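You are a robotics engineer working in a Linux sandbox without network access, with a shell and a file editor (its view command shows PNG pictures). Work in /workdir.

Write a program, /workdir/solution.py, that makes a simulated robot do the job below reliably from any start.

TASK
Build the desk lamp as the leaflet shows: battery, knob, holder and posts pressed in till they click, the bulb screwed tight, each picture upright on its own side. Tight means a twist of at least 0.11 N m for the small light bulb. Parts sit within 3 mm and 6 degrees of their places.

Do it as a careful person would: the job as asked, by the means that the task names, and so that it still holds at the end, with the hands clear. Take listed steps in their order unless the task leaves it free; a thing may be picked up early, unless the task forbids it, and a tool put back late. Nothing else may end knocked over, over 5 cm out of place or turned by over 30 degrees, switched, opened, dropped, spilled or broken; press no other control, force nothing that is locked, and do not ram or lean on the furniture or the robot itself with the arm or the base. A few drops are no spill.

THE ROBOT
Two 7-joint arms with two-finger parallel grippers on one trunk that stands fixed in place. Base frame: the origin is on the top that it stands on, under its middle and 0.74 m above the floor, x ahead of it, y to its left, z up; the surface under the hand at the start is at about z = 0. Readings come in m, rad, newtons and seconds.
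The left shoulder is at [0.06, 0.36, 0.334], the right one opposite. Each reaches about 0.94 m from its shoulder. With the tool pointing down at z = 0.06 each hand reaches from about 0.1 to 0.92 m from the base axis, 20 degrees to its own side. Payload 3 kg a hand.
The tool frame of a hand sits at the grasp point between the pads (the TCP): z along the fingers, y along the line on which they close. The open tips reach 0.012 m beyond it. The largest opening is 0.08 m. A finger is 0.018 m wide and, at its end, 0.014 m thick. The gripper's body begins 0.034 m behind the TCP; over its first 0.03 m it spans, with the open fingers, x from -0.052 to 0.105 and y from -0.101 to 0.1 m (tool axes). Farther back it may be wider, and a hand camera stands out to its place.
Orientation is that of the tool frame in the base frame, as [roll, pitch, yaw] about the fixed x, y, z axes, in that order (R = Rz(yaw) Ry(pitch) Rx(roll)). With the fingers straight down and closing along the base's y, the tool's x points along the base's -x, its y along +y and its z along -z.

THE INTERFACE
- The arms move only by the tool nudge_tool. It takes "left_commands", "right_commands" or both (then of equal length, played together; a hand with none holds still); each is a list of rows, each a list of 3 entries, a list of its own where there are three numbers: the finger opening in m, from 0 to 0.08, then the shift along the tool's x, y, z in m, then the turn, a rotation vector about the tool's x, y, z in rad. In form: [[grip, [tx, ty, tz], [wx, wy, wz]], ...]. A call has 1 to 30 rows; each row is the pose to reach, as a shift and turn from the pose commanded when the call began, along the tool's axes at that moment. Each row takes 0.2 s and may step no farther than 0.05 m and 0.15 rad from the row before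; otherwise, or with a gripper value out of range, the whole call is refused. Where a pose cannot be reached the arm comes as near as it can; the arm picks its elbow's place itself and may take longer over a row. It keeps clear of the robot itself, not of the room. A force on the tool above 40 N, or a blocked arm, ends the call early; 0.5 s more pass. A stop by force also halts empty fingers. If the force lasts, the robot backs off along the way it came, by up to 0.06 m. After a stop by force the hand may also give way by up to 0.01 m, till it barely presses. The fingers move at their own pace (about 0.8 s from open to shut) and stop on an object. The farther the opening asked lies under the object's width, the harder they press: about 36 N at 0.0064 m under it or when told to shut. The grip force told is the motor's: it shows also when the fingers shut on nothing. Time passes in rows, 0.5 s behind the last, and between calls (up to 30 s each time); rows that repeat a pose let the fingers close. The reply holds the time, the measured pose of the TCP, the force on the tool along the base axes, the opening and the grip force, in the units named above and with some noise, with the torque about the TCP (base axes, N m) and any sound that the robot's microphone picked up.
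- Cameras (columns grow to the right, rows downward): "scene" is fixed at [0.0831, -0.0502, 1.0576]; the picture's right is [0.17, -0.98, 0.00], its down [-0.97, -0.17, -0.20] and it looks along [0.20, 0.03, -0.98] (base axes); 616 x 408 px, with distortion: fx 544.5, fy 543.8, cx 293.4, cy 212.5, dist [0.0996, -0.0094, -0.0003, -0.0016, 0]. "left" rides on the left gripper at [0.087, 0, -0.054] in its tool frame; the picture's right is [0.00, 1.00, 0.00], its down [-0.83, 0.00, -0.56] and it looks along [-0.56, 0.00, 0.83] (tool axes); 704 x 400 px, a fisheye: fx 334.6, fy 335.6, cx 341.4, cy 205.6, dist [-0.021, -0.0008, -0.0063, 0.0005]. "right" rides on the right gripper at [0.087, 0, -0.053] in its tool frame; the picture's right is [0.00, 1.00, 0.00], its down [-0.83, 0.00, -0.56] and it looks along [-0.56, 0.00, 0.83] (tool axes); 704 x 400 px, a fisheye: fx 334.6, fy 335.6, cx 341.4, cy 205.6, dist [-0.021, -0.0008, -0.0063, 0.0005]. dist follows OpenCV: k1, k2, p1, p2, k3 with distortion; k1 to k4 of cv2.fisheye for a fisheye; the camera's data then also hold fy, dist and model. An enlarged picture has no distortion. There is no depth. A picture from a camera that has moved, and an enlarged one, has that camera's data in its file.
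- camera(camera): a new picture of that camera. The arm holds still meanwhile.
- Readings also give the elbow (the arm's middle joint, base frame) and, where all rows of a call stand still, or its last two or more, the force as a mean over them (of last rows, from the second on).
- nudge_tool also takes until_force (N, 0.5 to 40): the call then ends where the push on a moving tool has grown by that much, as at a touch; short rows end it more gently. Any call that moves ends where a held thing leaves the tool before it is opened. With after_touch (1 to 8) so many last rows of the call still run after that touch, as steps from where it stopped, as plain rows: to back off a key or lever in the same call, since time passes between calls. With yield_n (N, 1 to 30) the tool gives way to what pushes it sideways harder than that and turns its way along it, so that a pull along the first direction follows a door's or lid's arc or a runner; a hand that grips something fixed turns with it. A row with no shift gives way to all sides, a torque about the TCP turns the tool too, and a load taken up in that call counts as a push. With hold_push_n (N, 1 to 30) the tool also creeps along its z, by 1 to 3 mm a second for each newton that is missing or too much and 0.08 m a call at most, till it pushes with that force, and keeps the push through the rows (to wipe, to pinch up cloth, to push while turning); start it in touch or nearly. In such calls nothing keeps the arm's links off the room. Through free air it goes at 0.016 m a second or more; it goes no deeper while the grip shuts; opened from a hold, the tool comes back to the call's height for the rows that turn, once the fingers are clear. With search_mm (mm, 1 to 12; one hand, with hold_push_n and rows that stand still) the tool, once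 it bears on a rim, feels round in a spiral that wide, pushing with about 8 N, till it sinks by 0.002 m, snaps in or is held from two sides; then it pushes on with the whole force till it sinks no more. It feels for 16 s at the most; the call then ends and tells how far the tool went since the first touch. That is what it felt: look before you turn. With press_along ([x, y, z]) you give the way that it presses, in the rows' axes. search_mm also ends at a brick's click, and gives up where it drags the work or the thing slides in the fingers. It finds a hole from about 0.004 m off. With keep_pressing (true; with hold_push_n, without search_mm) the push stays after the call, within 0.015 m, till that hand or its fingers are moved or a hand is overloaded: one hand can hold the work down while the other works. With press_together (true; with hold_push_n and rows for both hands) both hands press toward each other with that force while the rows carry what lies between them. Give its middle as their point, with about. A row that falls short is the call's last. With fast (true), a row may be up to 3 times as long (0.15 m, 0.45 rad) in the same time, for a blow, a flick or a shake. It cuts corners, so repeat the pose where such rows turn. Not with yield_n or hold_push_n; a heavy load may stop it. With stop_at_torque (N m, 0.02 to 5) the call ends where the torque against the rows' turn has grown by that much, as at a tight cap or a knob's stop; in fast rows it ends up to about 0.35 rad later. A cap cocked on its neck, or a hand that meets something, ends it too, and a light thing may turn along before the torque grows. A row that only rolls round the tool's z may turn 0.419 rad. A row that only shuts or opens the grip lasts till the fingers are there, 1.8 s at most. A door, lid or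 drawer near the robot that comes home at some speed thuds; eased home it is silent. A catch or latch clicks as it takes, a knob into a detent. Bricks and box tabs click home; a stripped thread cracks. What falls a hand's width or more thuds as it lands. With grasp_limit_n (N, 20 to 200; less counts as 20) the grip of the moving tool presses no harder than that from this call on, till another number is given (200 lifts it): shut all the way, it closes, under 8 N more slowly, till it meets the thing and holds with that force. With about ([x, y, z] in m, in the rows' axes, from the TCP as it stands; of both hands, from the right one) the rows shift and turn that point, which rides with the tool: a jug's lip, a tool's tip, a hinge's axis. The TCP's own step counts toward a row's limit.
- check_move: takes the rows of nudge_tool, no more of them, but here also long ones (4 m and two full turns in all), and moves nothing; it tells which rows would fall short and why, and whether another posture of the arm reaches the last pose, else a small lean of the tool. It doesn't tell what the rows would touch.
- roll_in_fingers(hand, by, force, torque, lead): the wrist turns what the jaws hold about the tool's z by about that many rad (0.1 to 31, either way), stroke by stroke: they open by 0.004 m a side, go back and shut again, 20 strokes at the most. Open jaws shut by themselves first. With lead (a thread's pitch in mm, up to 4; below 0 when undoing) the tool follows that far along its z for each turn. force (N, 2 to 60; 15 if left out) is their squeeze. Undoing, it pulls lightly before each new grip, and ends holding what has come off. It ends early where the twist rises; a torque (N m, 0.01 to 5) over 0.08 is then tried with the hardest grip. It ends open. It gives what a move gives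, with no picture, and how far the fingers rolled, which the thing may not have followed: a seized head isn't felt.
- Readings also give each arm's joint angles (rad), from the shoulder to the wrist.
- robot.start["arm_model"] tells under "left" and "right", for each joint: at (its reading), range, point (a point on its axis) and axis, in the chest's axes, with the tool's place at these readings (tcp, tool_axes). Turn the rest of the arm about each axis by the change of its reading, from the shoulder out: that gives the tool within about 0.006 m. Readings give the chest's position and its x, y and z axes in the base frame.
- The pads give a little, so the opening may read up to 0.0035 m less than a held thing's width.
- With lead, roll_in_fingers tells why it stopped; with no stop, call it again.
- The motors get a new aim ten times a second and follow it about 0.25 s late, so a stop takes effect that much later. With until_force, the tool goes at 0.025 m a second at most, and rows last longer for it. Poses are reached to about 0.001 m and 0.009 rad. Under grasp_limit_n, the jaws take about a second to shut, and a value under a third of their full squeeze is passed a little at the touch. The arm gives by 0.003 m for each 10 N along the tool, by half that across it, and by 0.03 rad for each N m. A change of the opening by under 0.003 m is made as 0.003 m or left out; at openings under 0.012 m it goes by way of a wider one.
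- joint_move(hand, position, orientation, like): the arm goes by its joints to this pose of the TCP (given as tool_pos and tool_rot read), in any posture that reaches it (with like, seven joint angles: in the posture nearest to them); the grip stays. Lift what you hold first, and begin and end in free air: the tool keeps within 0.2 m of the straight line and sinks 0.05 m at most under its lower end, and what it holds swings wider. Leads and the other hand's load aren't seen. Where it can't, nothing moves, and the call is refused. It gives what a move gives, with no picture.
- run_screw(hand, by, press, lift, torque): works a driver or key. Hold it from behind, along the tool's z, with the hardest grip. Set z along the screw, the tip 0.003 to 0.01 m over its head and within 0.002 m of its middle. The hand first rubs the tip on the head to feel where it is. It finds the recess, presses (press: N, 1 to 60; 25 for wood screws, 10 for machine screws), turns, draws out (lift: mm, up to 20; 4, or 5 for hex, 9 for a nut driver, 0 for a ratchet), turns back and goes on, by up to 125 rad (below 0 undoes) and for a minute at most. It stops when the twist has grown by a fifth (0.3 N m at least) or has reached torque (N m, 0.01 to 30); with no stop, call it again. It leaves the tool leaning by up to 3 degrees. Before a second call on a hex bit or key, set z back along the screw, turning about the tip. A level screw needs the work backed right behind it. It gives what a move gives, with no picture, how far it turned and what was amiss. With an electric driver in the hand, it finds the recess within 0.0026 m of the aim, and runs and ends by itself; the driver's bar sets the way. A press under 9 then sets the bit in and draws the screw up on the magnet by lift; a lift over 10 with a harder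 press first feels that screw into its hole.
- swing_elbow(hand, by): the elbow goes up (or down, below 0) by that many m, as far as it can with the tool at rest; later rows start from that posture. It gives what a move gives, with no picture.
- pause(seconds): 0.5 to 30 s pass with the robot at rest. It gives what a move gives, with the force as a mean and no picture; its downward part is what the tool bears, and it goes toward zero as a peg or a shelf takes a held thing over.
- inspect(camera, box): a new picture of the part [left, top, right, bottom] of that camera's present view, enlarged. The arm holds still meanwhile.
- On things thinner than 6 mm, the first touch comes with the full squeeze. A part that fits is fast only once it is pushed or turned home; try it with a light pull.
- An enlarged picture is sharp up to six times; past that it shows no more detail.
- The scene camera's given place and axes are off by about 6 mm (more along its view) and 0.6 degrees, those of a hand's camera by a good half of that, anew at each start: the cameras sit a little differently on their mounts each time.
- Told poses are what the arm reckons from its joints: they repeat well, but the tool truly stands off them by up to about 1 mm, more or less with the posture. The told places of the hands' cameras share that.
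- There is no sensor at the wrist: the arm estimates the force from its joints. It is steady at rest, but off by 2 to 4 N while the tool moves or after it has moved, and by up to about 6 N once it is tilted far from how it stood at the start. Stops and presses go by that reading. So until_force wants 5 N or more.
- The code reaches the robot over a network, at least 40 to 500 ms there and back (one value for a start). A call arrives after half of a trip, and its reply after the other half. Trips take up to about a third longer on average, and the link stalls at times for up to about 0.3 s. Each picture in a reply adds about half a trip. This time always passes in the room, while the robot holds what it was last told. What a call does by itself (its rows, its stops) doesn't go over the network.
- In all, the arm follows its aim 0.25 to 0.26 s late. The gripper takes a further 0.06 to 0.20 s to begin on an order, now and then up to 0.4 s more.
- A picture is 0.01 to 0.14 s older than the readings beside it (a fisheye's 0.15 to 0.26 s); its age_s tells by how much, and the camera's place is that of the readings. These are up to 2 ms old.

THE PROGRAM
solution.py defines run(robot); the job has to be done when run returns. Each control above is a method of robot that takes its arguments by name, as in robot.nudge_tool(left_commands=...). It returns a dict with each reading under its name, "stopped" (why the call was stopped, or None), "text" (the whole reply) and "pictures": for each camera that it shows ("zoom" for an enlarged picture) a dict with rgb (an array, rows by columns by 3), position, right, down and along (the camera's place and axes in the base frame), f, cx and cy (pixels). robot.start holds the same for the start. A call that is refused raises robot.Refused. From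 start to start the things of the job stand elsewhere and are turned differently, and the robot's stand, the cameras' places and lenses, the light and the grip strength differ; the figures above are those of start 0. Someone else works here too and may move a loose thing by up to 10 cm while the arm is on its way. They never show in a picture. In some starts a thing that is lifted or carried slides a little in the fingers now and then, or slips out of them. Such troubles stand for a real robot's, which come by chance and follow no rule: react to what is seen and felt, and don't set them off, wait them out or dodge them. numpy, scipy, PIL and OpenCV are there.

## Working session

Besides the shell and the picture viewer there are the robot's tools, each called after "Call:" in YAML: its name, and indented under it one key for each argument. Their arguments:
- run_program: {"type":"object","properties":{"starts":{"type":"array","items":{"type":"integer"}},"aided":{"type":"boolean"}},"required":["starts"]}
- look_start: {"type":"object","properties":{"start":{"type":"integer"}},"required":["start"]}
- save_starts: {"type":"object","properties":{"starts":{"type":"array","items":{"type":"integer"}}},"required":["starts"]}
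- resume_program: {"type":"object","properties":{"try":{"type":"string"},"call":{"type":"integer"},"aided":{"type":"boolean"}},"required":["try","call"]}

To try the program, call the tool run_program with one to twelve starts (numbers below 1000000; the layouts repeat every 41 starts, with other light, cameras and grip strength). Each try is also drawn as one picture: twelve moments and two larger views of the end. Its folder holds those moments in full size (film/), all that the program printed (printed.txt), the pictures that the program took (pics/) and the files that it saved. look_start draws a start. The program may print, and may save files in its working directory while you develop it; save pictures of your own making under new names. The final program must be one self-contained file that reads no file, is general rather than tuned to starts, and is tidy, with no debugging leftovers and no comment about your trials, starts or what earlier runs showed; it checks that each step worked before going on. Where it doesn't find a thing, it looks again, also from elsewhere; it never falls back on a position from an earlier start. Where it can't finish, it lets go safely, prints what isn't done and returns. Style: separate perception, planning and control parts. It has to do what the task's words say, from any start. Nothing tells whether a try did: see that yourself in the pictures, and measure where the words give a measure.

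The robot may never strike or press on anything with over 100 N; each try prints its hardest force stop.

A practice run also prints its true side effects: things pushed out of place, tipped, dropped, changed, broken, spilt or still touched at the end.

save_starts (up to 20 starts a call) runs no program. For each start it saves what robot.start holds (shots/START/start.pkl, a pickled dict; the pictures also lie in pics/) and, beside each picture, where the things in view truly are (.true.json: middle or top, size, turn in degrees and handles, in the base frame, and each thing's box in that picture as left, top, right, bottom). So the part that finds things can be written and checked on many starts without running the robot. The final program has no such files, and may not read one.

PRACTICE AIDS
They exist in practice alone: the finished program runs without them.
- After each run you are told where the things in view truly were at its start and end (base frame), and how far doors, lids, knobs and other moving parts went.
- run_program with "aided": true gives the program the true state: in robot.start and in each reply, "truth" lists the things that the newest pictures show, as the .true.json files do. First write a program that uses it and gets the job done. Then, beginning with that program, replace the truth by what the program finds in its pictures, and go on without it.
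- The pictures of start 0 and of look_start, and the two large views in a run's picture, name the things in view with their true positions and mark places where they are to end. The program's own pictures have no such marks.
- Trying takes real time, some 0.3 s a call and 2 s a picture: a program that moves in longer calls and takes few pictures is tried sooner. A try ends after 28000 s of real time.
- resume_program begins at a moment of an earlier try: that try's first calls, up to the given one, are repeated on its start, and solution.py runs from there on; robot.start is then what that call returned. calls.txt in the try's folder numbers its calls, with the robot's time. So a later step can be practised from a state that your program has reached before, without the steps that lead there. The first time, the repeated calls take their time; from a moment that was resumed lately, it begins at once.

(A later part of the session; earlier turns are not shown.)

```bash
cd /workdir/dev; cat p0_geo.py p1_shapes.py p2_kit.py
```

```text
import math
from dataclasses import dataclass, field
from functools import cached_property

import cv2
import numpy as np
from scipy.optimize import least_squares, linear_sum_assignment
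from scipy.spatial import ConvexHull
from scipy.spatial.transform import Rotation

MM = 1e-3
HANDS = ("left", "right")
OTHER = {"left": "right", "right": "left"}


# ======================================================================================
# Geometry: poses are 4 x 4 matrices, lengths are metres, angles are radians
# ======================================================================================

def shift(x=0.0, y=0.0, z=0.0):
    pose = np.eye(4)
    pose[:3, 3] = x, y, z
    return pose


def turn(x=0.0, y=0.0, z=0.0):
    """The pose of a rotation vector."""
    pose = np.eye(4)
    pose[:3, :3] = cv2.Rodrigues(np.array([x, y, z], float))[0]
    return pose


def flat_pose(x, y, yaw, z=0.0):
    return shift(x, y, z) @ turn(z=yaw)


def step_pose(step):
    """The pose of a six-vector: a shift, then a rotation vector."""
    return shift(*step[:3]) @ turn(*step[3:])


def step_of(pose):
    return np.r_[pose[:3, 3], Rotation.from_matrix(pose[:3, :3]).as_rotvec()]


def inv(pose):
    out = np.eye(4)
    out[:3, :3] = pose[:3, :3].T
    out[:3, 3] = -pose[:3, :3].T @ pose[:3, 3]
    return out


def apply(pose, points):
    return np.asarray(points, float) @ pose[:3, :3].T + pose[:3, 3]


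def unit(v):
    return v / np.maximum(np.linalg.norm(v, axis=-1, keepdims=True), 1e-12)


def gap(a, b):
    """Distance and angle between two poses."""
    step = step_of(inv(a) @ b)
    return float(np.linalg.norm(step[:3])), float(np.linalg.norm(step[3:]))


def yaw_of(pose):
    return math.atan2(pose[1, 0], pose[0, 0])


def lean_of(pose):
    """Angle between a pose's z axis and the vertical."""
    return math.acos(np.clip(pose[2, 2], -1, 1))


FINGERS_DOWN = turn(y=math.pi)


# ======================================================================================
# Shapes: what things look like and how much room they take (drawn in mm)
# ======================================================================================

WOOD, DARK, WHITE, RED, BLUE, YELLOW, GREEN, TABLE, ANY = range(9)


def box(x, y, z):
    """Corners of a box; each argument is a range, or a width about zero."""
    spans = [(-a / 2, a / 2) if np.isscalar(a) else a for a in (x, y, z)]
    return np.array([(a, b, c) for a in spans[0] for b in spans[1] for c in spans[2]], float)


def ring(radius, z, x=0.0, y=0.0, sides=36):
    angle = np.arange(sides) * 2 * math.pi / sides
    return np.c_[x + radius * np.cos(angle), y + radius * np.sin(angle), np.full(sides, z)]


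def square(width, z, x=0.0, y=0.0):
    return np.array([(-1, -1, 0), (1, -1, 0), (1, 1, 0), (-1, 1, 0)]) * width / 2 + (x, y, z)


def lathe(*profile, x=0.0, y=0.0):
    """Points of a round body from (radius, height) pairs."""
    return np.vstack([ring(radius, z, x, y) for radius, z in profile])


class Solid:
    """A convex piece of one colour. One that isn't `traced` only hides what lies behind it."""

    def __init__(self, points, colour=ANY, traced=True):
        self.points, self.colour = np.asarray(points, float) * MM, colour
        hull = ConvexHull(self.points)
        self.planes = np.unique(hull.equations.round(7), axis=0)
        normals = hull.equations[:, :3]
        self.edges = [(*self.points[np.delete(hull.simplices[i], k)], normals[i], normals[j])
                      for i, near in enumerate(hull.neighbors) for k, j in enumerate(near)
                      if traced and j > i and normals[i] @ normals[j] < 1 - 1e-6]


class Mark:
    """A hole or a print on a face of a solid, given by its rim."""

    def __init__(self, rim, colour=DARK, traced=True):
        self.points, self.colour = np.asarray(rim, float) * MM, colour
        self.normal = unit(np.cross(self.points[1] - self.points[0], self.points[2] - self.points[1]) * 1e6)
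        self.edges = [(a, b, self.normal, -self.normal)
                      for a, b in zip(self.points, np.roll(self.points, -1, 0)) if traced]


class Shape:
    """Solids and marks, with their edges tabled. `bulk` lists the boxes that others must keep out of."""

    def __init__(self, *pieces, bulk=None):
        self.pieces = pieces
        self.solids = [p for p in pieces if isinstance(p, Solid)]
        self.points = np.vstack([p.points for p in self.solids])
        self.main_colour, self.colours = pieces[0].colour, {p.colour for p in pieces} - {ANY}
        self.low, self.high = self.points.min(0), self.points.max(0)
        self.middle = (self.low + self.high) / 2
        self.radius = float(np.linalg.norm(self.points - self.middle, axis=1).max())
        self.corners = box(*zip(self.low, self.high))
        self.bulk = [np.array(b) * MM for b in bulk] if bulk else [self.corners]
        self.planes = np.vstack([p.planes for p in self.solids])
        self.first_plane = np.cumsum([0] + [len(p.planes) for p in self.solids[:-1]])
        self.edges = np.array([e for p in pieces for e in p.edges]).reshape(-1, 4, 3)
        self.inside = np.array([p.points.mean(0) for p in pieces for _ in p.edges]).reshape(-1, 3)
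        self.colour = np.array([p.colour for p in pieces for _ in p.edges], int)
        self.sharp = np.einsum("ij,ij->i", self.edges[:, 2], self.edges[:, 3]) < 0.5

    def hides(self, eye, points):
        """Which of the points can't be seen from the eye (all in the shape's frame)."""
        start = self.planes[:, :3] @ eye + self.planes[:, 3] + 0.08 * MM
        rate = (points - eye) @ self.planes[:, :3].T
        crossing = -start / np.where(np.abs(rate) < 1e-12, 1e-12, rate)
        enter = np.maximum.reduceat(np.where(rate < 0, crossing, 0), self.first_plane, axis=1)
        leave = np.minimum.reduceat(np.where(rate < 0, 1, crossing), self.first_plane, axis=1)
        return (enter < np.minimum(leave, 1)).any(1)


@dataclass
class Thing:
    shape: Shape
    pose: np.ndarray

    @property
    def middle(self):
        return apply(self.pose, self.shape.middle)

    @property
    def corners(self):
        return apply(self.pose, self.shape.corners)


# ======================================================================================
# The kit. The base's frame has x toward the knob's side and y toward the back.
# ======================================================================================

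DECK = 20.0
LAMP_AXIS_Y = 30.0
POST_HOLES = [(x, LAMP_AXIS_Y + y) for y in (40, -40) for x in (-40, 40)]
CLIP_X, SHAFT_X, CONTROLS_Y = -25.0, 36.0, -58.0
STAND_PLACES = [(x, 35.0, 18.0) for x in (-78, -26, 26, 78)]
RACK_PLACES = [(x, 0.0, 4.0) for x in (-123, -41, 41, 123)]
QUADRANTS = [(s, t) for s in (-1, 1) for t in (-1, 1)]


def clip_walls():
    ends = [box((s * 25, s * 27.5), 32.8, (DECK, 29)) for s in (-1, 1)]
    sides = [box((s * 12, s * 25), (t * 13.9, t * 16.4), (DECK, 29)) for s, t in QUADRANTS]
    return [wall + (CLIP_X, CONTROLS_Y, 0) for wall in ends + sides]


def post_pieces(at=(0, 0, 0)):
    prongs = [np.vstack([box((2 * s, 8 * s), (2 * t, 8 * t), (0, 106)), box((3 * s, 8 * s), (3 * t, 8 * t), (106, 110))])
              for s, t in QUADRANTS]
    return [*[Solid(prong + at, DARK) for prong in prongs], Solid(box(8, 8, (0, 110)) + at, DARK, traced=False),
            Solid(lathe((3, 110), (3, 117.8), (1.8, 119)) + at, DARK)]


def peg(width):
    return np.vstack([square(width, 0), square(width, -9.6), square(width - 2.8, -11)])


def panel_shape(colour):
    print_rim = ring(17, 0)[:, [0, 2, 1]] + (0, -1.5, 55)
    return Shape(Solid(box(71, 3, (0, 109)), WOOD),
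                 Mark(print_rim, colour, traced=False), Mark(print_rim * (-1, -1, 1), colour, traced=False))


BASE = Shape(
    Solid(box(120, 180, (2.3, DECK)), WOOD),
    *[Mark(square(10.8, DECK, x, y)) for x, y in POST_HOLES], Mark(square(14.8, DECK, 0, LAMP_AXIS_Y)),
    *[Solid(wall, DARK) for wall in clip_walls()],
    Solid(lathe((8, DECK), (8, 24), x=SHAFT_X, y=CONTROLS_Y)),
    Solid(lathe((3, 24), (3, 34), (2, 35), x=SHAFT_X, y=CONTROLS_Y)),
    bulk=[box(120, 180, (0, DECK)), *clip_walls(), box(7, 7, (DECK, 35)) + (SHAFT_X, CONTROLS_Y, 0)])
BATTERY = Shape(
    Solid(np.vstack([box((-24.25, 20.75), 25.5, (0.5, 16.5)), box((-23.75, 20.25), 26.5, (0.5, 16.5)),
                     box((-23.75, 20.25), 25.5, (0, 17))]), BLUE),
    Mark(square(1, 0) * (12, 25.4, 0) + (14.2, 0, 17), WHITE),
    Solid(box((20.75, 24.25), 20, (5, 12)), traced=False))
KNOB = Shape(Solid(lathe((11.8, 0), (11.8, 15), (10.5, 16.5)), RED))
HOLDER = Shape(Solid(lathe((14, 0), (14, 26)), WHITE), Solid(peg(14), WHITE), Mark(ring(7.3, 26), ANY))
BULB = Shape(
    Solid(lathe(*[(17.5 * math.cos(a), 43.5 + 17.5 * math.sin(a)) for a in np.linspace(-0.35, 1.5, 13)], (9.4, 24)), WHITE),
    Solid(lathe((8.4, 17.4), (12.4, 34)), WHITE), Solid(lathe((3.7, 0), (6.7, 3), (6.7, 18))),
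    bulk=[box(35, 35, (28, 61)), box(22, 22, (17, 28)), box(14, 14, (0, 17))])
POST = Shape(*post_pieces(), Solid(peg(10), DARK))
PANELS = {"tree": panel_shape(GREEN), "rocket": panel_shape(BLUE), "star": panel_shape(YELLOW), "heart": panel_shape(RED)}
ROOF = Shape(
    Solid(box(108, 108, (0, 6)), WOOD),
    *[Mark(ring(3.8, 6, 40 * s, 40 * t), ANY) for s, t in QUADRANTS],
    *[Mark(ring(5, 6, 12 * (s + t), 12 * (s - t)), ANY) for s, t in QUADRANTS],
    Solid(lathe((9, 6), (9, 23), (8, 24)), DARK), bulk=[box(108, 108, (0, 6)), box(18, 18, (6, 24))])

STAND = Shape(Solid(box(200, 110, (0, 18)), WOOD), *[Mark(square(16, 18, x, -30)) for x in (-52, 52)])
FULL_STAND = Shape(*STAND.pieces, *[Solid(box(16, 16, (0, 110)) + at, DARK) for at in STAND_PLACES])
RACK = Shape(Solid(box(332, 60, (0, 20)), WOOD))
FULL_RACK = Shape(*RACK.pieces, *[Solid(box(71, 3, (16, 109)) + at, traced=False) for at in RACK_PLACES])
LEAFLET = Shape(Solid(box(420, (0, 300), (-3, 0)), WHITE), bulk=[box(420, (-6, 300), (-170, 0))])
LEAFLET_FOOT = Shape(Solid(box(420, (0, 70), (-3, 0)), WHITE))
FINGER = Shape(Solid([(x, y, z) for x in (-10, 10)
                      for y, z in ((0, 12.5), (15, 12.5), (0, -10), (30, -30), (32, -50), (8, -50))]))
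PALM = Shape(Solid(box(48, 208, (-150, -34))), Solid(box((-52, 115), 48, (-95, -40))))


def stances(shape, turns, *tilts, period=2 * math.pi):
    """The ways in which a shape may rest on the table: each tilt, turned in steps about the vertical."""
    rests = [shift(z=-apply(tilt, shape.points)[:, 2].min()) @ tilt for tilt in tilts or [np.eye(4)]]
    return [turn(z=period * k / turns) @ rest for rest in rests for k in range(turns)]


ON_SIDE, ON_HEAD = turn(y=math.pi / 2), turn(x=math.pi)
STANCES = {
    BASE: stances(BASE, 60), FULL_STAND: stances(FULL_STAND, 60), FULL_RACK: stances(FULL_RACK, 45, period=math.pi),
    LEAFLET_FOOT: [turn(z=a - math.pi / 2) @ shift(z=0.006) @ turn(x=math.pi / 3) for a in np.linspace(-0.4, 0.4, 21)],
    BATTERY: stances(BATTERY, 24), KNOB: stances(KNOB, 1), HOLDER: stances(HOLDER, 24, ON_SIDE),
    BULB: stances(BULB, 24, turn(y=1.31)), ROOF: stances(ROOF, 15, period=math.pi / 2)}
```

```bash
cd /workdir/dev; cat p3_vision.py p4_find.py
```

```text
# ======================================================================================
# Perception: pictures, their colours, and fitting shapes to them
# ======================================================================================

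# Mean and spread of log(red / green), log(blue / green) and log brightness, each less the table's.
TINTS = [(TABLE, (0.0, -0.01, -0.05), (0.035, 0.06, 0.4)), (TABLE, (0.05, -0.08, -0.4), (0.04, 0.06, 0.3)),
         (WHITE, (0.14, 0.07, 0.25), (0.045, 0.08, 0.4)), (WOOD, (0.33, -0.25, -0.05), (0.07, 0.09, 0.4)),
         (DARK, (0.14, 0.08, -1.0), (0.08, 0.15, 0.25)), (DARK, (0.3, -0.15, -1.6), (0.2, 0.3, 0.4)),
         (RED, (1.1, 0.0, -0.6), (0.3, 0.12, 0.5)), (BLUE, (-0.3, 0.6, -0.5), (0.2, 0.17, 0.5)),
         (GREEN, (-0.6, -0.68, -0.3), (0.2, 0.15, 0.5)), (YELLOW, (0.35, -1.3, -0.4), (0.12, 0.4, 0.6))]


class View:
    """An enlarged (distortion-free) picture with the pose of its camera: x right, y down, z ahead.

    `balance` is the table's tint in this camera; `hands` are the robot's own parts that may be in the way."""

    def __init__(self, picture, pose, balance=None, hands=()):
        self.rgb, self.pose, self.hands = picture["rgb"], pose, list(hands)
        self.f, self.centre = picture["f"], np.array([picture["cx"], picture["cy"]])
        self.size = np.array(self.rgb.shape[1::-1])
        self._blurred = {}
        self.balance = self._table_tint() if balance is None else balance

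    def blurred(self, sigma):
        if sigma not in self._blurred:
            self._blurred[sigma] = cv2.GaussianBlur(self.rgb.astype(np.float32), (0, 0), sigma)
        return self._blurred[sigma]

    def _tints(self):
        red, green, blue = np.log(self.blurred(1.5) + 4).transpose(2, 0, 1)
        return np.stack([red - green, blue - green, (red + green + blue) / 3])

    def _table_tint(self):
        tints = self._tints()[:, ::4, ::4].reshape(3, -1)
        return np.median(tints[:, tints[0] < np.percentile(tints[0], 55)], axis=1)

    @cached_property
    def colours(self):
        tints = self._tints()
        cost = [sum(((t - float(zero + m)) / s) ** 2 + 2 * math.log(s) for t, zero, m, s in zip(tints, self.balance, mean, spread))
                for _, mean, spread in TINTS]
        return np.array([colour for colour, _, _ in TINTS], np.uint8)[np.argmin(cost, axis=0)]

    def colours_at(self, pixels):
        x, y = np.moveaxis(np.clip(pixels.round().astype(int), 0, self.size - 1), -1, 0)
        return self.colours[y, x]

    def pixels(self, points):
        """Where points given in the camera's frame appear."""
        return self.f * points[..., :2] / np.maximum(points[..., 2:], 1e-3) + self.centre

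    def shows(self, pixels, border=3):
        return ((pixels > border) & (pixels < self.size - 1 - border)).all(-1)

    def hidden(self, points, things):
        """Which of the points (room frame) lie behind one of the things or the hands."""
        eye, out = self.pose[:3, 3], np.zeros(len(points), bool)
        rays = unit(points - eye)
        for thing in [*things, *self.hands]:
            ahead = thing.middle - eye
            near = ~out & (ahead @ ahead - np.maximum(rays @ ahead, 0) ** 2 < thing.shape.radius ** 2)
            if near.any():
                back = inv(thing.pose)
                out[near] = thing.shape.hides(apply(back, eye), apply(back, points[near]))
        return out

    def flattened(self, centre, count, pitch, things=()):
        """The colours on a level grid of 2 * count + 1 points a side, rows along y; ANY where it can't be seen."""
        steps = np.arange(-count, count + 1) * pitch
        points = centre + np.stack([*np.meshgrid(steps, steps), np.zeros((len(steps),) * 2)], -1).reshape(-1, 3)
        pixels = self.pixels(apply(inv(self.pose), points))
        seen = self.shows(pixels)
        seen[seen] = ~self.hidden(points[seen], things)
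        return np.where(seen, self.colours_at(pixels), ANY).reshape(len(steps), -1)


@dataclass
class Outline:
    """Samples of a shape's visible edges: in the shape's frame, in the picture, and what lies inside them."""
    points: np.ndarray
    pixels: np.ndarray
    normals: np.ndarray
    edge: np.ndarray
    colour: np.ndarray
    rim: np.ndarray


def outline(view, shape, pose, blockers=(), count=400):
    """The outline of a shape whose pose is given in the camera's frame."""
    eye = inv(pose)[:3, 3]
    a, b = shape.edges[:, 0], shape.edges[:, 1]
    front = np.einsum("ij,ikj->ik", eye - a, shape.edges[:, 2:]) > 0
    rim = front[:, 0] != front[:, 1]
    edges = np.flatnonzero(rim | (front[:, 0] & shape.sharp))
    ends = view.pixels(apply(pose, shape.edges[edges, :2]))
    length = np.minimum(np.linalg.norm(ends[:, 1] - ends[:, 0], axis=1), 3000)
    total = np.cumsum(length)
    at = np.arange(1, total[-1], min(max(total[-1] / count, 2.5), 12))
    which = np.searchsorted(total, at)
    edge = edges[which]
    points = b[edge] + ((total[which] - at) / length[which])[:, None] * (a[edge] - b[edge])
    seen = apply(pose, points)
    pixels = view.pixels(seen)
    keep = view.shows(pixels) & (seen[:, 2] > 0.02)
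    keep[keep] = ~shape.hides(eye, points[keep]) & ~view.hidden(apply(view.pose, seen[keep]), blockers)
    edge, points, pixels = edge[keep], points[keep], pixels[keep]
    along = unit(view.pixels(apply(pose, points + 1e-4 * unit(b[edge] - a[edge]))) - pixels)
    normals = along[:, ::-1] * (1, -1)
    inward = view.pixels(apply(pose, points + 1e-4 * unit(shape.inside[edge] - points))) - pixels
    normals *= np.where((inward * normals).sum(1) > 0, -1, 1)[:, None]
    return Outline(points, pixels, normals, edge, shape.colour[edge], rim[edge])


def find_edges(view, line, reach):
    """For each sample of an outline: how far outward the picture's edge lies (px), and how clear it is."""
    step = max(1.0, reach / 8)
    steps = np.arange(-math.ceil(reach / step) - 3, math.ceil(reach / step) + 4) * step
    image = view.blurred(0.7 if step < 2 else 1.5 if step < 4 else 3.0)
    places = line.pixels[:, None] + steps[:, None] * line.normals[:, None]
    sideways = 2 * step * line.normals[:, None, ::-1] * (1, -1)
    profile = sum(cv2.remap(image, (places + k * sideways).astype(np.float32), None, cv2.INTER_LINEAR,
                            borderMode=cv2.BORDER_REPLICATE) for k in (-1, 0, 1)) / 3
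    change = (profile[:, 2:] - profile[:, :-2]) / (profile.mean((1, 2), keepdims=True) + 12)
    tone = change.mean(2, keepdims=True)
    slope = np.sqrt(tone[..., 0] ** 2 + 4 * ((change - tone) ** 2).mean(2))
    before, here, after = slope[:, 1:-3], slope[:, 2:-2], slope[:, 3:-1]
    own = (view.colours_at(places) == line.colour[:, None]) | (line.colour == ANY)[:, None]
    suits = np.where(own[:, :-6], 1, 0.4) * np.where(own[:, 6:] & line.rim[:, None], 0.6, 1)
    clear = suits * here ** 2 / (here ** 2 + 0.05 ** 2) * ((here >= before) & (here > after))
    merit = clear * np.sqrt(here) * np.exp(-0.7 * (steps[3:-3] / reach) ** 2)
    best, rows = merit.argmax(1), np.arange(len(merit))
    before, here, after = before[rows, best], here[rows, best], after[rows, best]
    fine = np.clip(0.5 * (after - before) / np.maximum(2 * here - before - after, 1e-6), -0.5, 0.5)
    return steps[3:-3][best] + fine * step, clear[rows, best]


@dataclass
class Sighting:
    """A shape in a view. `place` gives its pose in the camera's frame for the unknowns of a fit."""
    view: View
    shape: Shape
    place: object
    blockers: list = field(default_factory=list)

    def edges(self, x, reach):
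        """The outline, the picture's edges within `reach` (m) of it, and that reach in px."""
        pose = self.place(x)
        line = outline(self.view, self.shape, pose, self.blockers)
        if len(line.points) < 8:
            return None
        window = float(np.clip(reach * self.view.f / apply(pose, line.points)[:, 2].mean(), 2.0, 60.0))
        return (line, *find_edges(self.view, line, window), window)

    def match(self, x):
        """How well the picture bears the shape out, from 0 to 1."""
        found = self.edges(x, 1.0 * MM)
        if found is None:
            return 0.0
        line, offset, clear, window = found
        weight = np.where(line.rim, 1, 0.2)
        return float(weight @ (clear / (1 + (offset / (0.5 * window)) ** 4)) / (weight.sum() + 5))


def adjust(sightings, spread, reaches):
    """Finds the unknowns (zero, give or take `spread`) that lay the sighted shapes on the pictures' edges.

    `reaches` are the distances (m) within which edges are looked for, round by round."""
    spread = np.asarray(spread, float)
    x = np.zeros(len(spread))
    for reach in reaches:
        found = [(s, *edges) for s in sightings if (edges := s.edges(x, reach))]
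        for _ in range(3):
            gram, pull = np.diag(spread ** -2), -x / spread ** 2
            for s, line, offset, clear, window in found:
                def miss(at):
                    moved = s.view.pixels(apply(s.place(at), line.points)) - line.pixels
                    return offset - (moved * line.normals).sum(1)
                now = miss(x)
                jac = np.stack([(now - miss(x + d)) * 1e5 for d in 1e-5 * np.eye(len(x))], 1)
                weight = clear * np.where(line.rim, 1, 0.4) / (1 + (now / (0.35 * window)) ** 2) ** 2 / window ** 2
                gram += jac.T @ (jac * weight[:, None])
                pull += jac.T @ (now * weight)
            x = x + np.linalg.solve(gram, pull)
    return x


def narrowing(reach):
    """Reaches for `adjust`, from the given one down to a fine one."""
    return np.geomspace(reach, 0.45 * MM, 3 + int(math.log(max(reach / MM, 1)) / 0.5))


def refine(views, thing, frame, spread, reach, blockers=()):
    """Fits a thing that may be off by `spread`: along and about the frame's axes, then about its own z.

    Returns its pose and how well it matches."""
    local = inv(frame) @ thing.pose

    def pose(x):
        return frame @ step_pose(x[:6]) @ local @ turn(z=x[6])

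    sightings = [Sighting(view, thing.shape, lambda x, back=inv(view.pose): back @ pose(x), blockers) for view in views]
    x = adjust(sightings, np.maximum(spread, 1e-6), narrowing(reach))
    return pose(x), max(s.match(x) for s in sightings)


def silhouette(view, thing, centre, count, pitch):
    """The thing's colours as they would show on the grid of `View.flattened`; TABLE beside it."""
    eye, out = view.pose[:3, 3], np.full((2 * count + 1,) * 2, TABLE, np.uint8)
    for piece in thing.shape.pieces:
        rays = apply(thing.pose, piece.points) - eye
        if isinstance(piece, Mark) and rays[0] @ thing.pose[:3, :3] @ piece.normal > 0:
            continue
        level = eye[:2] + rays[:, :2] * (centre[2] - eye[2]) / np.minimum(rays[:, 2:], -0.02)
        corners = (16 * ((level - centre[:2]) / pitch + count)).round().astype(np.int32)
        cv2.fillConvexPoly(out, cv2.convexHull(corners), piece.colour, cv2.LINE_8, 4)
    return out


def search(view, shape, stances, around, radius, blockers=()):
    """Slides the shape, in each stance (a pose at the origin), over the picture near a place.

    Returns (score, pose) for each stance, best first; a score of 1 means that all colours agree."""
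    pitch = max(shape.radius / 40, radius / 70, 0.6 * MM)
    count, slide = int(1.45 * shape.radius / pitch) + 4, int(radius / pitch)
    maps, found = {}, []
    for stance in stances:
        middle = apply(stance, shape.middle)
        centre = np.array([*around[:2], round(min(middle[2], 0.02), 2)])
        if centre[2] not in maps:
            flat = view.flattened(centre, count + slide, pitch, blockers)
            maps[centre[2]] = {c: np.where(flat == ANY, 0.4, flat == c).astype(np.float32) for c in shape.colours}
        pose = shift(*(centre - middle)[:2]) @ stance
        drawn = silhouette(view, Thing(shape, pose), centre, count, pitch)
        body = (drawn != TABLE).astype(np.uint8)
        halo = cv2.dilate(body, np.ones((9, 9), np.uint8)) - body
        areas = {c: max(int((drawn == c).sum()), 1) for c in maps[centre[2]]}
        score = 0
        for colour, area in areas.items():
            weights = (drawn == colour) * area ** -0.3 / sum(a ** 0.7 for a in areas.values())
            weights = weights - (colour == shape.main_colour) * 0.8 * halo / max(halo.sum(), 1)
            score = score + cv2.matchTemplate(maps[centre[2]][colour], weights.astype(np.float32), cv2.TM_CCORR)
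        _, best, _, at = cv2.minMaxLoc(score)
        found.append((best, shift(*(np.array(at) - slide) * pitch) @ pose))
    return sorted(found, key=lambda f: -f[0])


# ======================================================================================
# Perception: finding things
# ======================================================================================

RESTING = (0.01, 0.01, 0.7 * MM, 0.008, 0.008, 0.2, 0.0)
TABLE_MIDDLE, TABLE_STEPS, TABLE_PITCH = np.array([0.3, 0.0, 0.012]), 140, 0.005


@dataclass
class Find:
    score: float
    thing: Thing


def spot(view, shape, around, radius, blockers=()):
    """The likeliest pose of a shape that rests within `radius` of a place."""
    best = Find(0.0, None)
    for score, pose in search(view, shape, STANCES[shape], around, radius, blockers)[:3]:
        if score > max(0.3, best.score):
            thing = Thing(shape, pose)
            pose, match = refine([view], thing, shift(*thing.middle), RESTING, 0.002 + 0.05 * shape.radius, blockers)
            best = max(best, Find(score * (0.5 + 0.5 * match), Thing(shape, pose)), key=lambda find: find.score)
    return best


def patches(view, shape, blockers):
    """Places on the table that show about as much of the shape's colour as it would."""
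    flat = view.flattened(TABLE_MIDDLE, TABLE_STEPS, TABLE_PITCH, blockers)
    mask = (flat == shape.main_colour).astype(np.float32)
    size = int(min(1.2 * shape.radius, 0.09) / TABLE_PITCH) + 1
    share = cv2.blur(mask, (size, size)) - cv2.blur(mask, (3 * size, 3 * size))
    for _ in range(10):
        _, most, _, at = cv2.minMaxLoc(share)
        if most < 0.12:
            return
        cv2.circle(share, at, int(shape.radius / TABLE_PITCH) + 1, 0, -1)
        place = TABLE_MIDDLE[:2] + (np.array(at) - TABLE_STEPS) * TABLE_PITCH
        if 0 < place[0] < 0.78 and abs(place[1]) < 0.66:
            yield place


def find_things(views, shapes, known):
    """Looks for the named shapes all over the table; `known` things are ruled out. Returns those found."""
    finds = []
    for name, shape in shapes.items():
        blockers = [t for t in known if t.shape.main_colour == shape.main_colour or t.corners[:, 2].max() > 0.05]
        finds += [(name, spot(view, shape, place, 0.01 + min(shape.radius, 0.12), blockers))
                  for view in views for place in patches(view, shape, blockers)]
    found = {}
    for name, find in sorted(finds, key=lambda pair: -pair[1].score):
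        if find.score > 0.5 and name not in found and not any(overlap(find.thing, other) for other in found.values()):
            found[name] = find.thing
    return found


def overlap(a, b):
    def covers(thing, point):
        return (np.abs(apply(inv(thing.pose), point) - thing.shape.middle) < thing.shape.high - thing.shape.middle + 0.004).all()
    return covers(a, b.middle) or covers(b, a.middle)


def find_leaflet(views):
    finds = [spot(view, LEAFLET_FOOT, (0.56, 0.06), 0.2) for view in views]
    best = max(finds, key=lambda find: find.score)
    if best.score < 0.15:
        return None
    return Thing(LEAFLET, refine(views, Thing(LEAFLET, best.thing.pose), shift(*best.thing.middle), RESTING, 0.008)[0])


def right_edge(views):
    """The y at which the table ends on the right, or None if no view shows it."""
    for view in views:
        flat = view.flattened(TABLE_MIDDLE * (1, 1, 0), TABLE_STEPS, TABLE_PITCH)[:, TABLE_STEPS - 25:TABLE_STEPS + 25]
        first = int(np.argmax((flat == TABLE).mean(1) > 0.5))
        if first > 3 and (flat[first - 3] != ANY).mean() > 0.5:
            return TABLE_MIDDLE[1] + (first - TABLE_STEPS) * TABLE_PITCH
    return None


def panels_in(rack, views):
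    """Which panel stands in which slot, going by their prints' colours; None if the views don't tell."""
    poses = [rack.pose @ shift(*np.array(place) * MM) for place in RACK_PLACES]
    face = np.stack(np.meshgrid(np.linspace(-25, 25, 11), 0, np.linspace(28, 85, 11)), -1).reshape(-1, 3) * MM
    votes = np.zeros((len(poses), len(PANELS)))
    for view in views:
        for k, pose in enumerate(poses):
            pixels = view.pixels(apply(inv(view.pose) @ pose, face))
            facing = abs(unit(apply(inv(pose), view.pose[:3, 3]))[1])
            seen = view.colours_at(pixels)[view.shows(pixels)]
            votes[k] += [facing * (seen == shape.pieces[1].colour).sum() for shape in PANELS.values()]
    slots, names = linear_sum_assignment(votes, maximize=True)
    if np.sort(votes[slots, names])[1] < 3:
        return None
    return {name: Thing(PANELS[name], poses[slot]) for slot, name in zip(slots, np.array(list(PANELS))[names])}


def calibrate(views, base):
    """From views of the base by one hand: the correction to its camera's mount, and the base's pose."""
    fits = [(view, *refine([view], base, base.pose, (0.01, 0.01, 0.01, 0.03, 0.03, 0.03, 0), 0.01)) for view in views]
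    seen = [(view.pose, inv(view.pose) @ pose) for view, pose, match in fits if match > 0.5]
    if len(seen) < 3:
        return None
    level = flat_pose(*base.pose[:2, 3], yaw_of(base.pose))
    noise = np.array([0.2, 0.2, 0.3, 1.5, 1.5, 0.7]) * MM
    doubt = np.array([3, 3, 5, 7, 7, 7, 20, 20, 0.4, 1.5, 1.5, 100]) * MM

    def misses(x):
        back, mount = inv(level @ step_pose(x[6:])), step_pose(x[:6])
        return np.concatenate([step_of(back @ camera @ mount @ pose) / noise for camera, pose in seen] + [x / doubt])

    fit = least_squares(misses, np.zeros(12), x_scale=MM, loss="soft_l1", f_scale=2.0)
    if np.sqrt(np.mean(fit.fun ** 2)) > 2.5:
        return None
    return step_pose(fit.x[:6]), level @ step_pose(fit.x[6:])
```

```bash
cd /workdir/dev; cat p5_plan.py p6_control.py
```

```text
# ======================================================================================
# Planning: the robot's body, the room it has, postures and routes
# ======================================================================================

def spheres(first, last, radius, count):
    """A row of spheres (x, y, z, radius) from one point to another, given in mm."""
    return np.c_[np.linspace(first, last, count), np.full(count, radius)] * MM


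def finger_spheres(opening):
    one = np.vstack([spheres((x, y, 7), (x, y, -6), 5, 3) for x in (-4.2, 4.2) for y in (5, 9)]
                    + [spheres((x, 15, -14), (x, 21, -33), 7, 4) for x in (-4, 4)])
    one[:, 1] += opening / 2
    return np.vstack([one, one * (1, -1, 1, 1)])


PALM_SPHERES = np.vstack(
    [spheres((x, -91, -47), (x, 91, -47), 14, 15) for x in (-7, 7)]
    + [spheres((0, -83, z), (0, 83, z), 24, 9) for z in (-62, -84)]
    + [spheres((-41, y, -60), (-41, y, -79), 14, 3) for y in (-6, 6)]
    + [spheres((88, y, -55), (95, y, -62), 21, 2) for y in (-3, 3)]
    + [spheres((30, 0, -94), (72, 0, -71), 10, 5), spheres((0, -76, -122), (0, 76, -122), 30, 7),
       spheres((0, 0, -135), (0, 0, -240), 50, 5)])


def hand_spheres(opening, load=None):
    """The hand in its tool frame; `load` is the shape that it holds and that shape's pose in the tool."""
    parts = [finger_spheres(opening), PALM_SPHERES]
    for corners in load[0].bulk if load else ():
        low, high = corners.min(0), corners.max(0)
        radius = (high - low).min() / 2
        grid = [np.linspace(a + radius, b - radius, 1 + math.ceil((b - a - 2 * radius) / max(radius, 0.012) - 1e-6))
                for a, b in zip(low, high)]
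        centres = apply(load[1], np.stack(np.meshgrid(*grid), -1).reshape(-1, 3))
        parts.append(np.c_[centres, np.full(len(centres), 1.2 * radius)])
    return np.vstack(parts)


def carry(poses, balls):
    """Spheres given in a frame, for each of that frame's poses: n x spheres x 4."""
    centres = balls[:, :3] @ poses[:, :3, :3].transpose(0, 2, 1) + poses[:, None, :3, 3]
    return np.concatenate([centres, np.broadcast_to(balls[:, 3:], centres.shape[:2] + (1,))], 2)


def room_to_boxes(balls, boxes, enough=0.05):
    """For each set of spheres the least distance to the boxes (pose, corners), up to `enough`."""
    flat = balls.reshape(-1, 4)
    low, high = flat[:, :3] - flat[:, 3:] - enough, flat[:, :3] + flat[:, 3:] + enough
    room = np.full(len(flat), enough)
    for pose, corners in boxes:
        placed = apply(pose, corners)
        near = np.flatnonzero(low[:, 2] < placed[:, 2].max())
        near = near[((low[near] < placed.max(0)) & (high[near] > placed.min(0))).all(1)]
        local = apply(inv(pose), flat[near, :3])
        beyond = np.maximum(corners.min(0) - local, local - corners.max(0))
        distance = np.linalg.norm(np.maximum(beyond, 0), axis=1) + np.minimum(beyond.max(1), 0)
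        room[near] = np.minimum(room[near], distance - flat[near, 3])
    return room.reshape(balls.shape[:2]).min(1)


def room_between(a, b):
    """For each pair of sets of spheres (or one set against many) the least distance."""
    square = ((a[..., :3] ** 2).sum(-1)[..., None] + (b[..., :3] ** 2).sum(-1)[..., None, :]
              - 2 * a[..., :3] @ np.swapaxes(b[..., :3], -1, -2))
    return (np.sqrt(np.maximum(square, 0)) - a[..., 3:] - b[..., None, :, 3]).min((-1, -2))


class Chain:
    """Kinematics and bulk of one arm, from the model that the robot tells."""

    ELBOW_ROLLS = (0.0, 0.5, -0.5, 1.0, -1.0)
    JOINT_MARGIN = 0.07

    def __init__(self, start, hand):
        model = start["arm_model"][hand]
        chest = np.array(start["chest position"])
        self.at = np.array(model["at"])
        self.low, self.high = np.array(model["range"]).T
        self.points = np.array(model["point"]) + chest
        self.axes = unit(np.array(model["axis"]))
        self.tool = shift(*(np.array(model["tcp"]) + chest))
        self.tool[:3, :3] = Rotation.from_matrix(np.array(model["tool_axes"]).T).as_matrix()
        self.cross = np.cross(np.eye(3), self.axes[:, None, :])
        self.shoulder = self.points[0]
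        self.link_of, self.balls = self._link_spheres()

    def _link_spheres(self):
        point, axis = self.points, self.axes
        inward = -np.sign(self.shoulder[1]) * axis[5]
        upper = unit(point[2] - point[1])
        fore = axis[4] * np.sign(axis[4] @ (point[4] - point[3]))
        knee = point[4] - fore * (fore @ (point[4] - point[3]))
        rows = [(0, point[1] - 0.065 * axis[1], point[1] + 0.065 * axis[1], 0.07, 3),
                (1, point[1] + 0.08 * upper, point[2] - 0.05 * upper, 0.072, 3),
                (2, point[3] - 0.055 * axis[3], point[3] + 0.055 * axis[3], 0.074, 3),
                (3, knee + 0.04 * fore, knee + 0.19 * fore, 0.074, 3),
                (4, point[4] - 0.17 * fore + 0.045 * inward, point[4] + 0.085 * inward, 0.06, 4),
                (4, point[4] - 0.005 * inward, point[4] + 0.03 * inward, 0.066, 2)]
        return (np.concatenate([np.full(count, link) for link, _, _, _, count in rows]),
                np.vstack([np.c_[np.linspace(a, b, count), np.full(count, r)] for _, a, b, r, count in rows]))

    def links(self, q):
        """How each of the seven links is displaced at the postures q (n x 7): n x 7 x 4 x 4."""
        angle = (np.atleast_2d(q) - self.at)[..., None, None]
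        rot = np.eye(3) + np.sin(angle) * self.cross + (1 - np.cos(angle)) * (self.cross @ self.cross)
        out = np.zeros(angle.shape[:2] + (4, 4))
        out[..., :3, :3] = rot
        out[..., :3, 3] = self.points - (rot @ self.points[..., None])[..., 0]
        out[..., 3, 3] = 1
        for j in range(1, 7):
            out[:, j] = out[:, j - 1] @ out[:, j]
        return out

    def tool_at(self, q):
        return self.links(q)[:, 6] @ self.tool

    def spheres_at(self, q):
        links = self.links(q)[:, self.link_of]
        centres = (links[..., :3, :3] @ self.balls[:, :3, None])[..., 0] + links[..., :3, 3]
        return np.concatenate([centres, np.broadcast_to(self.balls[:, 3:], centres.shape[:2] + (1,))], 2)

    def solve(self, goals, seeds):
        """Postures for the tool poses, from the seeds and with their third joints kept; and which are valid."""
        q = np.array(np.broadcast_to(seeds, (len(goals), 7)))
        low, high = self.low + self.JOINT_MARGIN, self.high - self.JOINT_MARGIN
        todo = np.arange(len(q))
        for _ in range(25):
            links = self.links(q[todo])
            tool = links[:, 6] @ self.tool
            rot = Rotation.from_matrix(goals[todo, :3, :3] @ tool[:, :3, :3].transpose(0, 2, 1)).as_rotvec()
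            miss = np.c_[goals[todo, :3, 3] - tool[:, :3, 3], 0.3 * rot]
            axes = (links[..., :3, :3] @ self.axes[..., None])[..., 0]
            points = (links[..., :3, :3] @ self.points[..., None])[..., 0] + links[..., :3, 3]
            jac = np.concatenate([np.cross(axes, tool[:, None, :3, 3] - points), 0.3 * axes], 2)
            jac[:, 2] = 0
            step = (jac @ np.linalg.solve(jac.transpose(0, 2, 1) @ jac + 1e-4 * np.eye(6), miss[..., None]))[..., 0]
            q[todo] += step * np.minimum(1, 0.5 / (np.abs(step).max(1, keepdims=True) + 1e-9))
            q[:, :6] = np.clip(q[:, :6], low[:6], high[:6])
            todo = todo[np.linalg.norm(miss, axis=1) > 3e-4]
            if not len(todo):
                break
        valid = np.ones(len(q), bool)
        valid[todo] = False
        return q, valid

    def follow(self, paths, roll):
        """Postures along short tool paths (n x k x 4 x 4) with the given third joint; and which are valid."""
        away = paths[:, 0, :3, 3] - 0.2 * paths[:, 0, :3, 2] - self.shoulder
        q = np.tile([0.0, -0.1, roll, 2.3, 0.0, 0.95, 0.0], (len(paths), 1))
        q[:, 0] = self.axes[0, 2] * np.arctan2(away[:, 1], away[:, 0]) - 0.8 * roll
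        twist = self.tool_at(q)[:, :3, :3].transpose(0, 2, 1) @ paths[:, 0, :3, :3]
        q[:, 6] = (self.axes[6] @ self.tool[:3, 2]) * np.arctan2(twist[:, 1, 0] - twist[:, 0, 1],
                                                                 twist[:, 0, 0] + twist[:, 1, 1])
        postures, valid = np.zeros(paths.shape[:2] + (7,)), np.ones(len(paths), bool)
        middle = (self.low[6] + self.high[6]) / 2
        for k in range(paths.shape[1]):
            if valid.any():
                q[valid], valid[valid] = self.solve(paths[valid, k], q[valid])
            if k == 0:
                q[:, 6] = middle + (q[:, 6] - middle + math.pi) % (2 * math.pi) - math.pi
            postures[:, k] = q
        valid &= (np.abs(postures[..., 6] - middle) < self.high[6] - middle - 2 * self.JOINT_MARGIN).all(1)
        return postures, valid & (np.abs(np.diff(postures, axis=1)).max((1, 2), initial=0) < 0.9)

    def strain(self, q):
        """How awkward postures are: near the joints' ends, or with the elbow or wrist rolled."""
        to_end = np.minimum(q - self.low, self.high - q)
        return np.maximum(0, 1 - to_end / 0.4).sum(-1) + 0.5 * np.abs(q[..., 2]) + 0.15 * np.abs(q[..., 4])


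class World:
    """Where things are believed to be, by name, and the bounds of the work top."""

    def __init__(self, shoulders):
        self.things = {}
        self.right_wall, self.back_wall = -0.52, 0.75
        self.mounts = [box((-100, 45), 110, (0, 130)), box((-300, -25), 80, (0, 900)), box((-250, 60), 260, (780, 1000))]
        self.mounts += [b + (x / MM, y / MM, 0) for x, y, _ in shoulders
                        for b in (box((-160, 72), 190, (0, 25)), box((-150, 66), 150, (0, 150)), box(120, 120, (0, 300)))]

    def walls(self):
        return [(np.eye(4), box(4, (self.right_wall - 1, self.right_wall), 4)),
                (np.eye(4), box((self.back_wall, self.back_wall + 1), 4, 4))]

    def boxes(self, skip=()):
        return (self.walls() + [(np.eye(4), b * MM) for b in self.mounts]
                + [(t.pose, b) for name, t in self.things.items() if name not in skip for b in t.shape.bulk])


class Planner:
    """Judges tool poses and postures for one arm against the world and the other arm."""

    TABLE_GAP = 1.2 * MM

    def __init__(self, world, chains):
        self.world, self.chains = world, chains
        self.homes = {hand: chain.follow((shift(0.33, 0.95 * chain.shoulder[1], 0.47) @ FINGERS_DOWN)[None, None], 0.0)[0][0, 0]
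                      for hand, chain in chains.items()}

    def hand_room(self, poses, balls, skip=()):
        """The room round a hand at tool poses; below zero where it meets a thing or the table."""
        placed = carry(poses, balls)
        height = (placed[..., 2] - 1.15 * placed[..., 3]).min(1) - self.TABLE_GAP + 0.75 * MM
        return np.where(height < 0, height, room_to_boxes(placed, self.world.boxes(skip)))

    def body(self, hand, q, balls):
        chain = self.chains[hand]
        return np.concatenate([chain.spheres_at(q), carry(chain.tool_at(q), balls)], 1)

    def arm_room(self, hand, q, other):
        """The room round an arm's links and wrist; `other` is the other arm's spheres, or None."""
        chain = self.chains[hand]
        body = self.body(hand, q, PALM_SPHERES[::2])
        links = body[:, :len(chain.balls)]
        room = np.minimum(room_to_boxes(links[:, chain.link_of >= 2], self.world.boxes()),
                          room_to_boxes(links, self.world.walls()))
        room = np.minimum(room, (links[..., 2] - links[..., 3]).min(1))
        room = np.minimum(room, room_between(body[:, len(chain.balls) - 2:], links[:, chain.link_of <= 1]))
        return room if other is None else np.minimum(room, room_between(body, other) - 0.01)

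    def postures(self, hand, paths, other=None):
        """The best postures along each short tool path, and their cost (infinite where there are none)."""
        chain = self.chains[hand]
        best, cost = np.zeros(paths.shape[:2] + (7,)), np.full(len(paths), np.inf)
        for roll in chain.ELBOW_ROLLS:
            todo = np.flatnonzero(cost > 0.5 * abs(roll) + 0.3)
            if not len(todo):
                break
            q, valid = chain.follow(paths[todo], roll)
            todo, q = todo[valid], q[valid]
            if len(todo):
                room = self.arm_room(hand, q.reshape(-1, 7), other).reshape(q.shape[:2]).min(1)
                price = np.where(room > 0.004, chain.strain(q).max(1) + np.maximum(0, 1 - room / 0.03), np.inf)
                better = price < cost[todo]
                best[todo[better]], cost[todo[better]] = q[better], price[better]
        return best, cost

    def route(self, hand, start, goal, balls, other, skip=()):
        """Postures to pass through from start to goal, each leg straight in the joints; None if none is free."""
        chain = self.chains[hand]

        def room(q):
            placed = carry(chain.tool_at(q), balls)
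            around = np.minimum(room_to_boxes(placed, self.world.boxes(skip)), (placed[..., 2] - placed[..., 3]).min(1))
            return np.minimum(np.minimum(around, room_between(placed, other)), self.arm_room(hand, q, other) + 0.015)

        def free(a, b):
            q = np.linspace(a, b, 3 + int(np.abs((b - a) * (1, 1, 1, 1, 0.6, 0.6, 0.3)).max() / 0.025))
            wanted = np.full(len(q), 0.025)
            for end, had in zip((start, goal), at_ends):
                wanted = np.minimum(wanted, had - 0.002 + 0.04 * np.abs(q - end).max(1))
            return (room(q) > wanted).all()

        def lifted(q, by):
            raised, valid = chain.solve(shift(z=by)[None] @ chain.tool_at(q), q)
            return [raised[0]] if valid[0] and chain.low[6] < raised[0, 6] < chain.high[6] else []

        at_ends = room(np.array([start, goal]))
        home = self.homes[hand]
        vias = [[]]
        for by in (0.06, 0.13, 0.22):
            first, last = lifted(start, by), lifted(goal, by)
            vias += [first, last, first + last]
        vias += [[home], first + [home] + last]
        scatter = np.random.default_rng(0).normal(size=(60, 7)) * (0.5, 0.4, 0.3, 0.4, 0.5, 0.4, 0.6)
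        for k, via in enumerate(np.clip((start + goal + home) / 3 + scatter, chain.low + 0.2, chain.high - 0.2)):
            vias.append([via] if k % 2 else lifted(start, 0.06) + [via] + lifted(goal, 0.06))
        for via in vias:
            stops = [start, *via, goal]
            if all(free(a, b) for a, b in zip(stops, stops[1:])):
                return stops[1:]
        return None


# ======================================================================================
# Control: moving the arms and taking pictures
# ======================================================================================

class Setback(Exception):
    """A step didn't work; it may be tried again."""


class Link:
    """The connection to the robot, with its latest readings."""

    def __init__(self, robot):
        self.robot, self.reading = robot, robot.start
        self.at_rest = True

    def act(self, control, **arguments):
        try:
            self.reading = getattr(self.robot, control)(**arguments)
        except self.robot.Refused as refusal:
            raise Setback(f"{control} was refused: {refusal}") from refusal
        self.at_rest = control == "pause"
        return self.reading

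    def rest(self):
        if not self.at_rest:
            self.act("pause", seconds=0.5)


class Arm:
    """One arm. `aim` is the tool pose last commanded, from which the robot counts its rows."""

    WIDE = 0.08

    def __init__(self, link, hand, chain):
        self.link, self.hand, self.chain = link, hand, chain
        self.aim, self.grip = self.pose, self.WIDE

    def read(self, name):
        return self.link.reading[f"{self.hand}_{name}"]

    @property
    def pose(self):
        pose = shift(*self.read("tool_pos"))
        pose[:3, :3] = Rotation.from_euler("xyz", self.read("tool_rot")).as_matrix()
        return pose

    @property
    def joints(self):
        return np.array(self.read("joint angles"))

    @property
    def width(self):
        return self.read("grip_width")

    def play(self, poses, **options):
        """Runs the tool through the poses, one row each; returns the reply."""
        for first in range(0, len(poses), 30):
            batch = poses[first:first + 30]
            steps = [step_of(inv(self.aim) @ pose) for pose in batch]
            rows = [[self.grip, step[:3].tolist(), step[3:].tolist()] for step in steps]
            reply = self.link.act("nudge_tool", **{f"{self.hand}_commands": rows}, **options)
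            self.aim = self.pose if reply["stopped"] else batch[-1]
            if reply["stopped"]:
                break
        return reply

    def line(self, goal, step, start=None):
        start = self.aim if start is None else start
        move = step_of(inv(start) @ goal)
        count = max(1, math.ceil(np.linalg.norm(move[:3]) / step), math.ceil(np.linalg.norm(move[3:]) / 0.1))
        return [start @ step_pose(move * k / count) for k in range(1, count + 1)]

    def glide(self, goal, step=0.025, **options):
        return self.play(self.line(goal, step), **options)

    def set_grip(self, opening, **options):
        self.grip = float(np.clip(opening, 0, self.WIDE))
        return self.play([self.aim], **options)

    def swing(self, stops):
        """Goes by the joints through the postures, in legs short enough to stay on the planned way."""
        for stop in stops:
            start = self.joints
            legs = math.ceil(np.abs((stop - start) * (1, 1, 1, 1, 0.7, 0.7, 0.3)).max() / 0.9)
            for q in np.linspace(start, stop, legs + 1)[1:]:
                goal = self.chain.tool_at(q)[0]
                reply = self.link.act("joint_move", hand=self.hand, position=goal[:3, 3].tolist(), like=q.tolist(),
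                                      orientation=Rotation.from_matrix(goal[:3, :3]).as_euler("xyz").tolist())
                self.aim = self.pose if reply["stopped"] else goal
                if reply["stopped"]:
                    raise Setback(reply["stopped"])


class Eye:
    """A hand's camera. `mount` is its pose in the tool frame, put right by calibration."""

    def __init__(self, link, arm):
        self.link, self.arm = link, arm
        self.lens = link.robot.start["pictures"][arm.hand]
        self.told_mount = inv(arm.pose) @ self.told_pose(self.lens)
        self.mount = self.told_mount

    @staticmethod
    def told_pose(picture):
        pose = shift(*picture["position"])
        pose[:3, :3] = Rotation.from_matrix(np.c_[picture["right"], picture["down"], picture["along"]]).as_matrix()
        return pose

    def box_round(self, points, margin):
        """The part of the fisheye picture that shows the points (camera frame), with a margin in px."""
        lens, across = self.lens, np.linalg.norm(points[:, :2], axis=1, keepdims=True)
        angle = np.arctan2(across, points[:, 2:])
        bent = angle * (1 + sum(k * angle ** (2 * n + 2) for n, k in enumerate(lens["dist"])))
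        pixels = points[:, :2] / np.maximum(across, 1e-9) * bent * (lens["f"], lens["fy"]) + (lens["cx"], lens["cy"])
        size = np.array(lens["rgb"].shape[1::-1])
        low = np.clip(pixels.min(0) - margin, size * (0.15, 0), size * (0.85, 1) - 60)
        high = np.clip(pixels.max(0) + margin, low + 60, size * (0.85, 1))
        return [int(v) for v in (*low, *high)]

    def snap(self, points=None, margin=12):
        """A view of the given points of the room, or a wide one."""
        self.link.rest()
        tool = self.arm.pose
        seen = box(1.4, 1.4, (1, 1)) if points is None else apply(inv(tool @ self.mount), points)
        picture = self.link.robot.inspect(camera=self.arm.hand, box=self.box_round(seen, margin))["pictures"]["zoom"]
        view = View(picture, tool @ self.mount)
        view.tool, view.told = tool, self.told_pose(picture)
        return view
```

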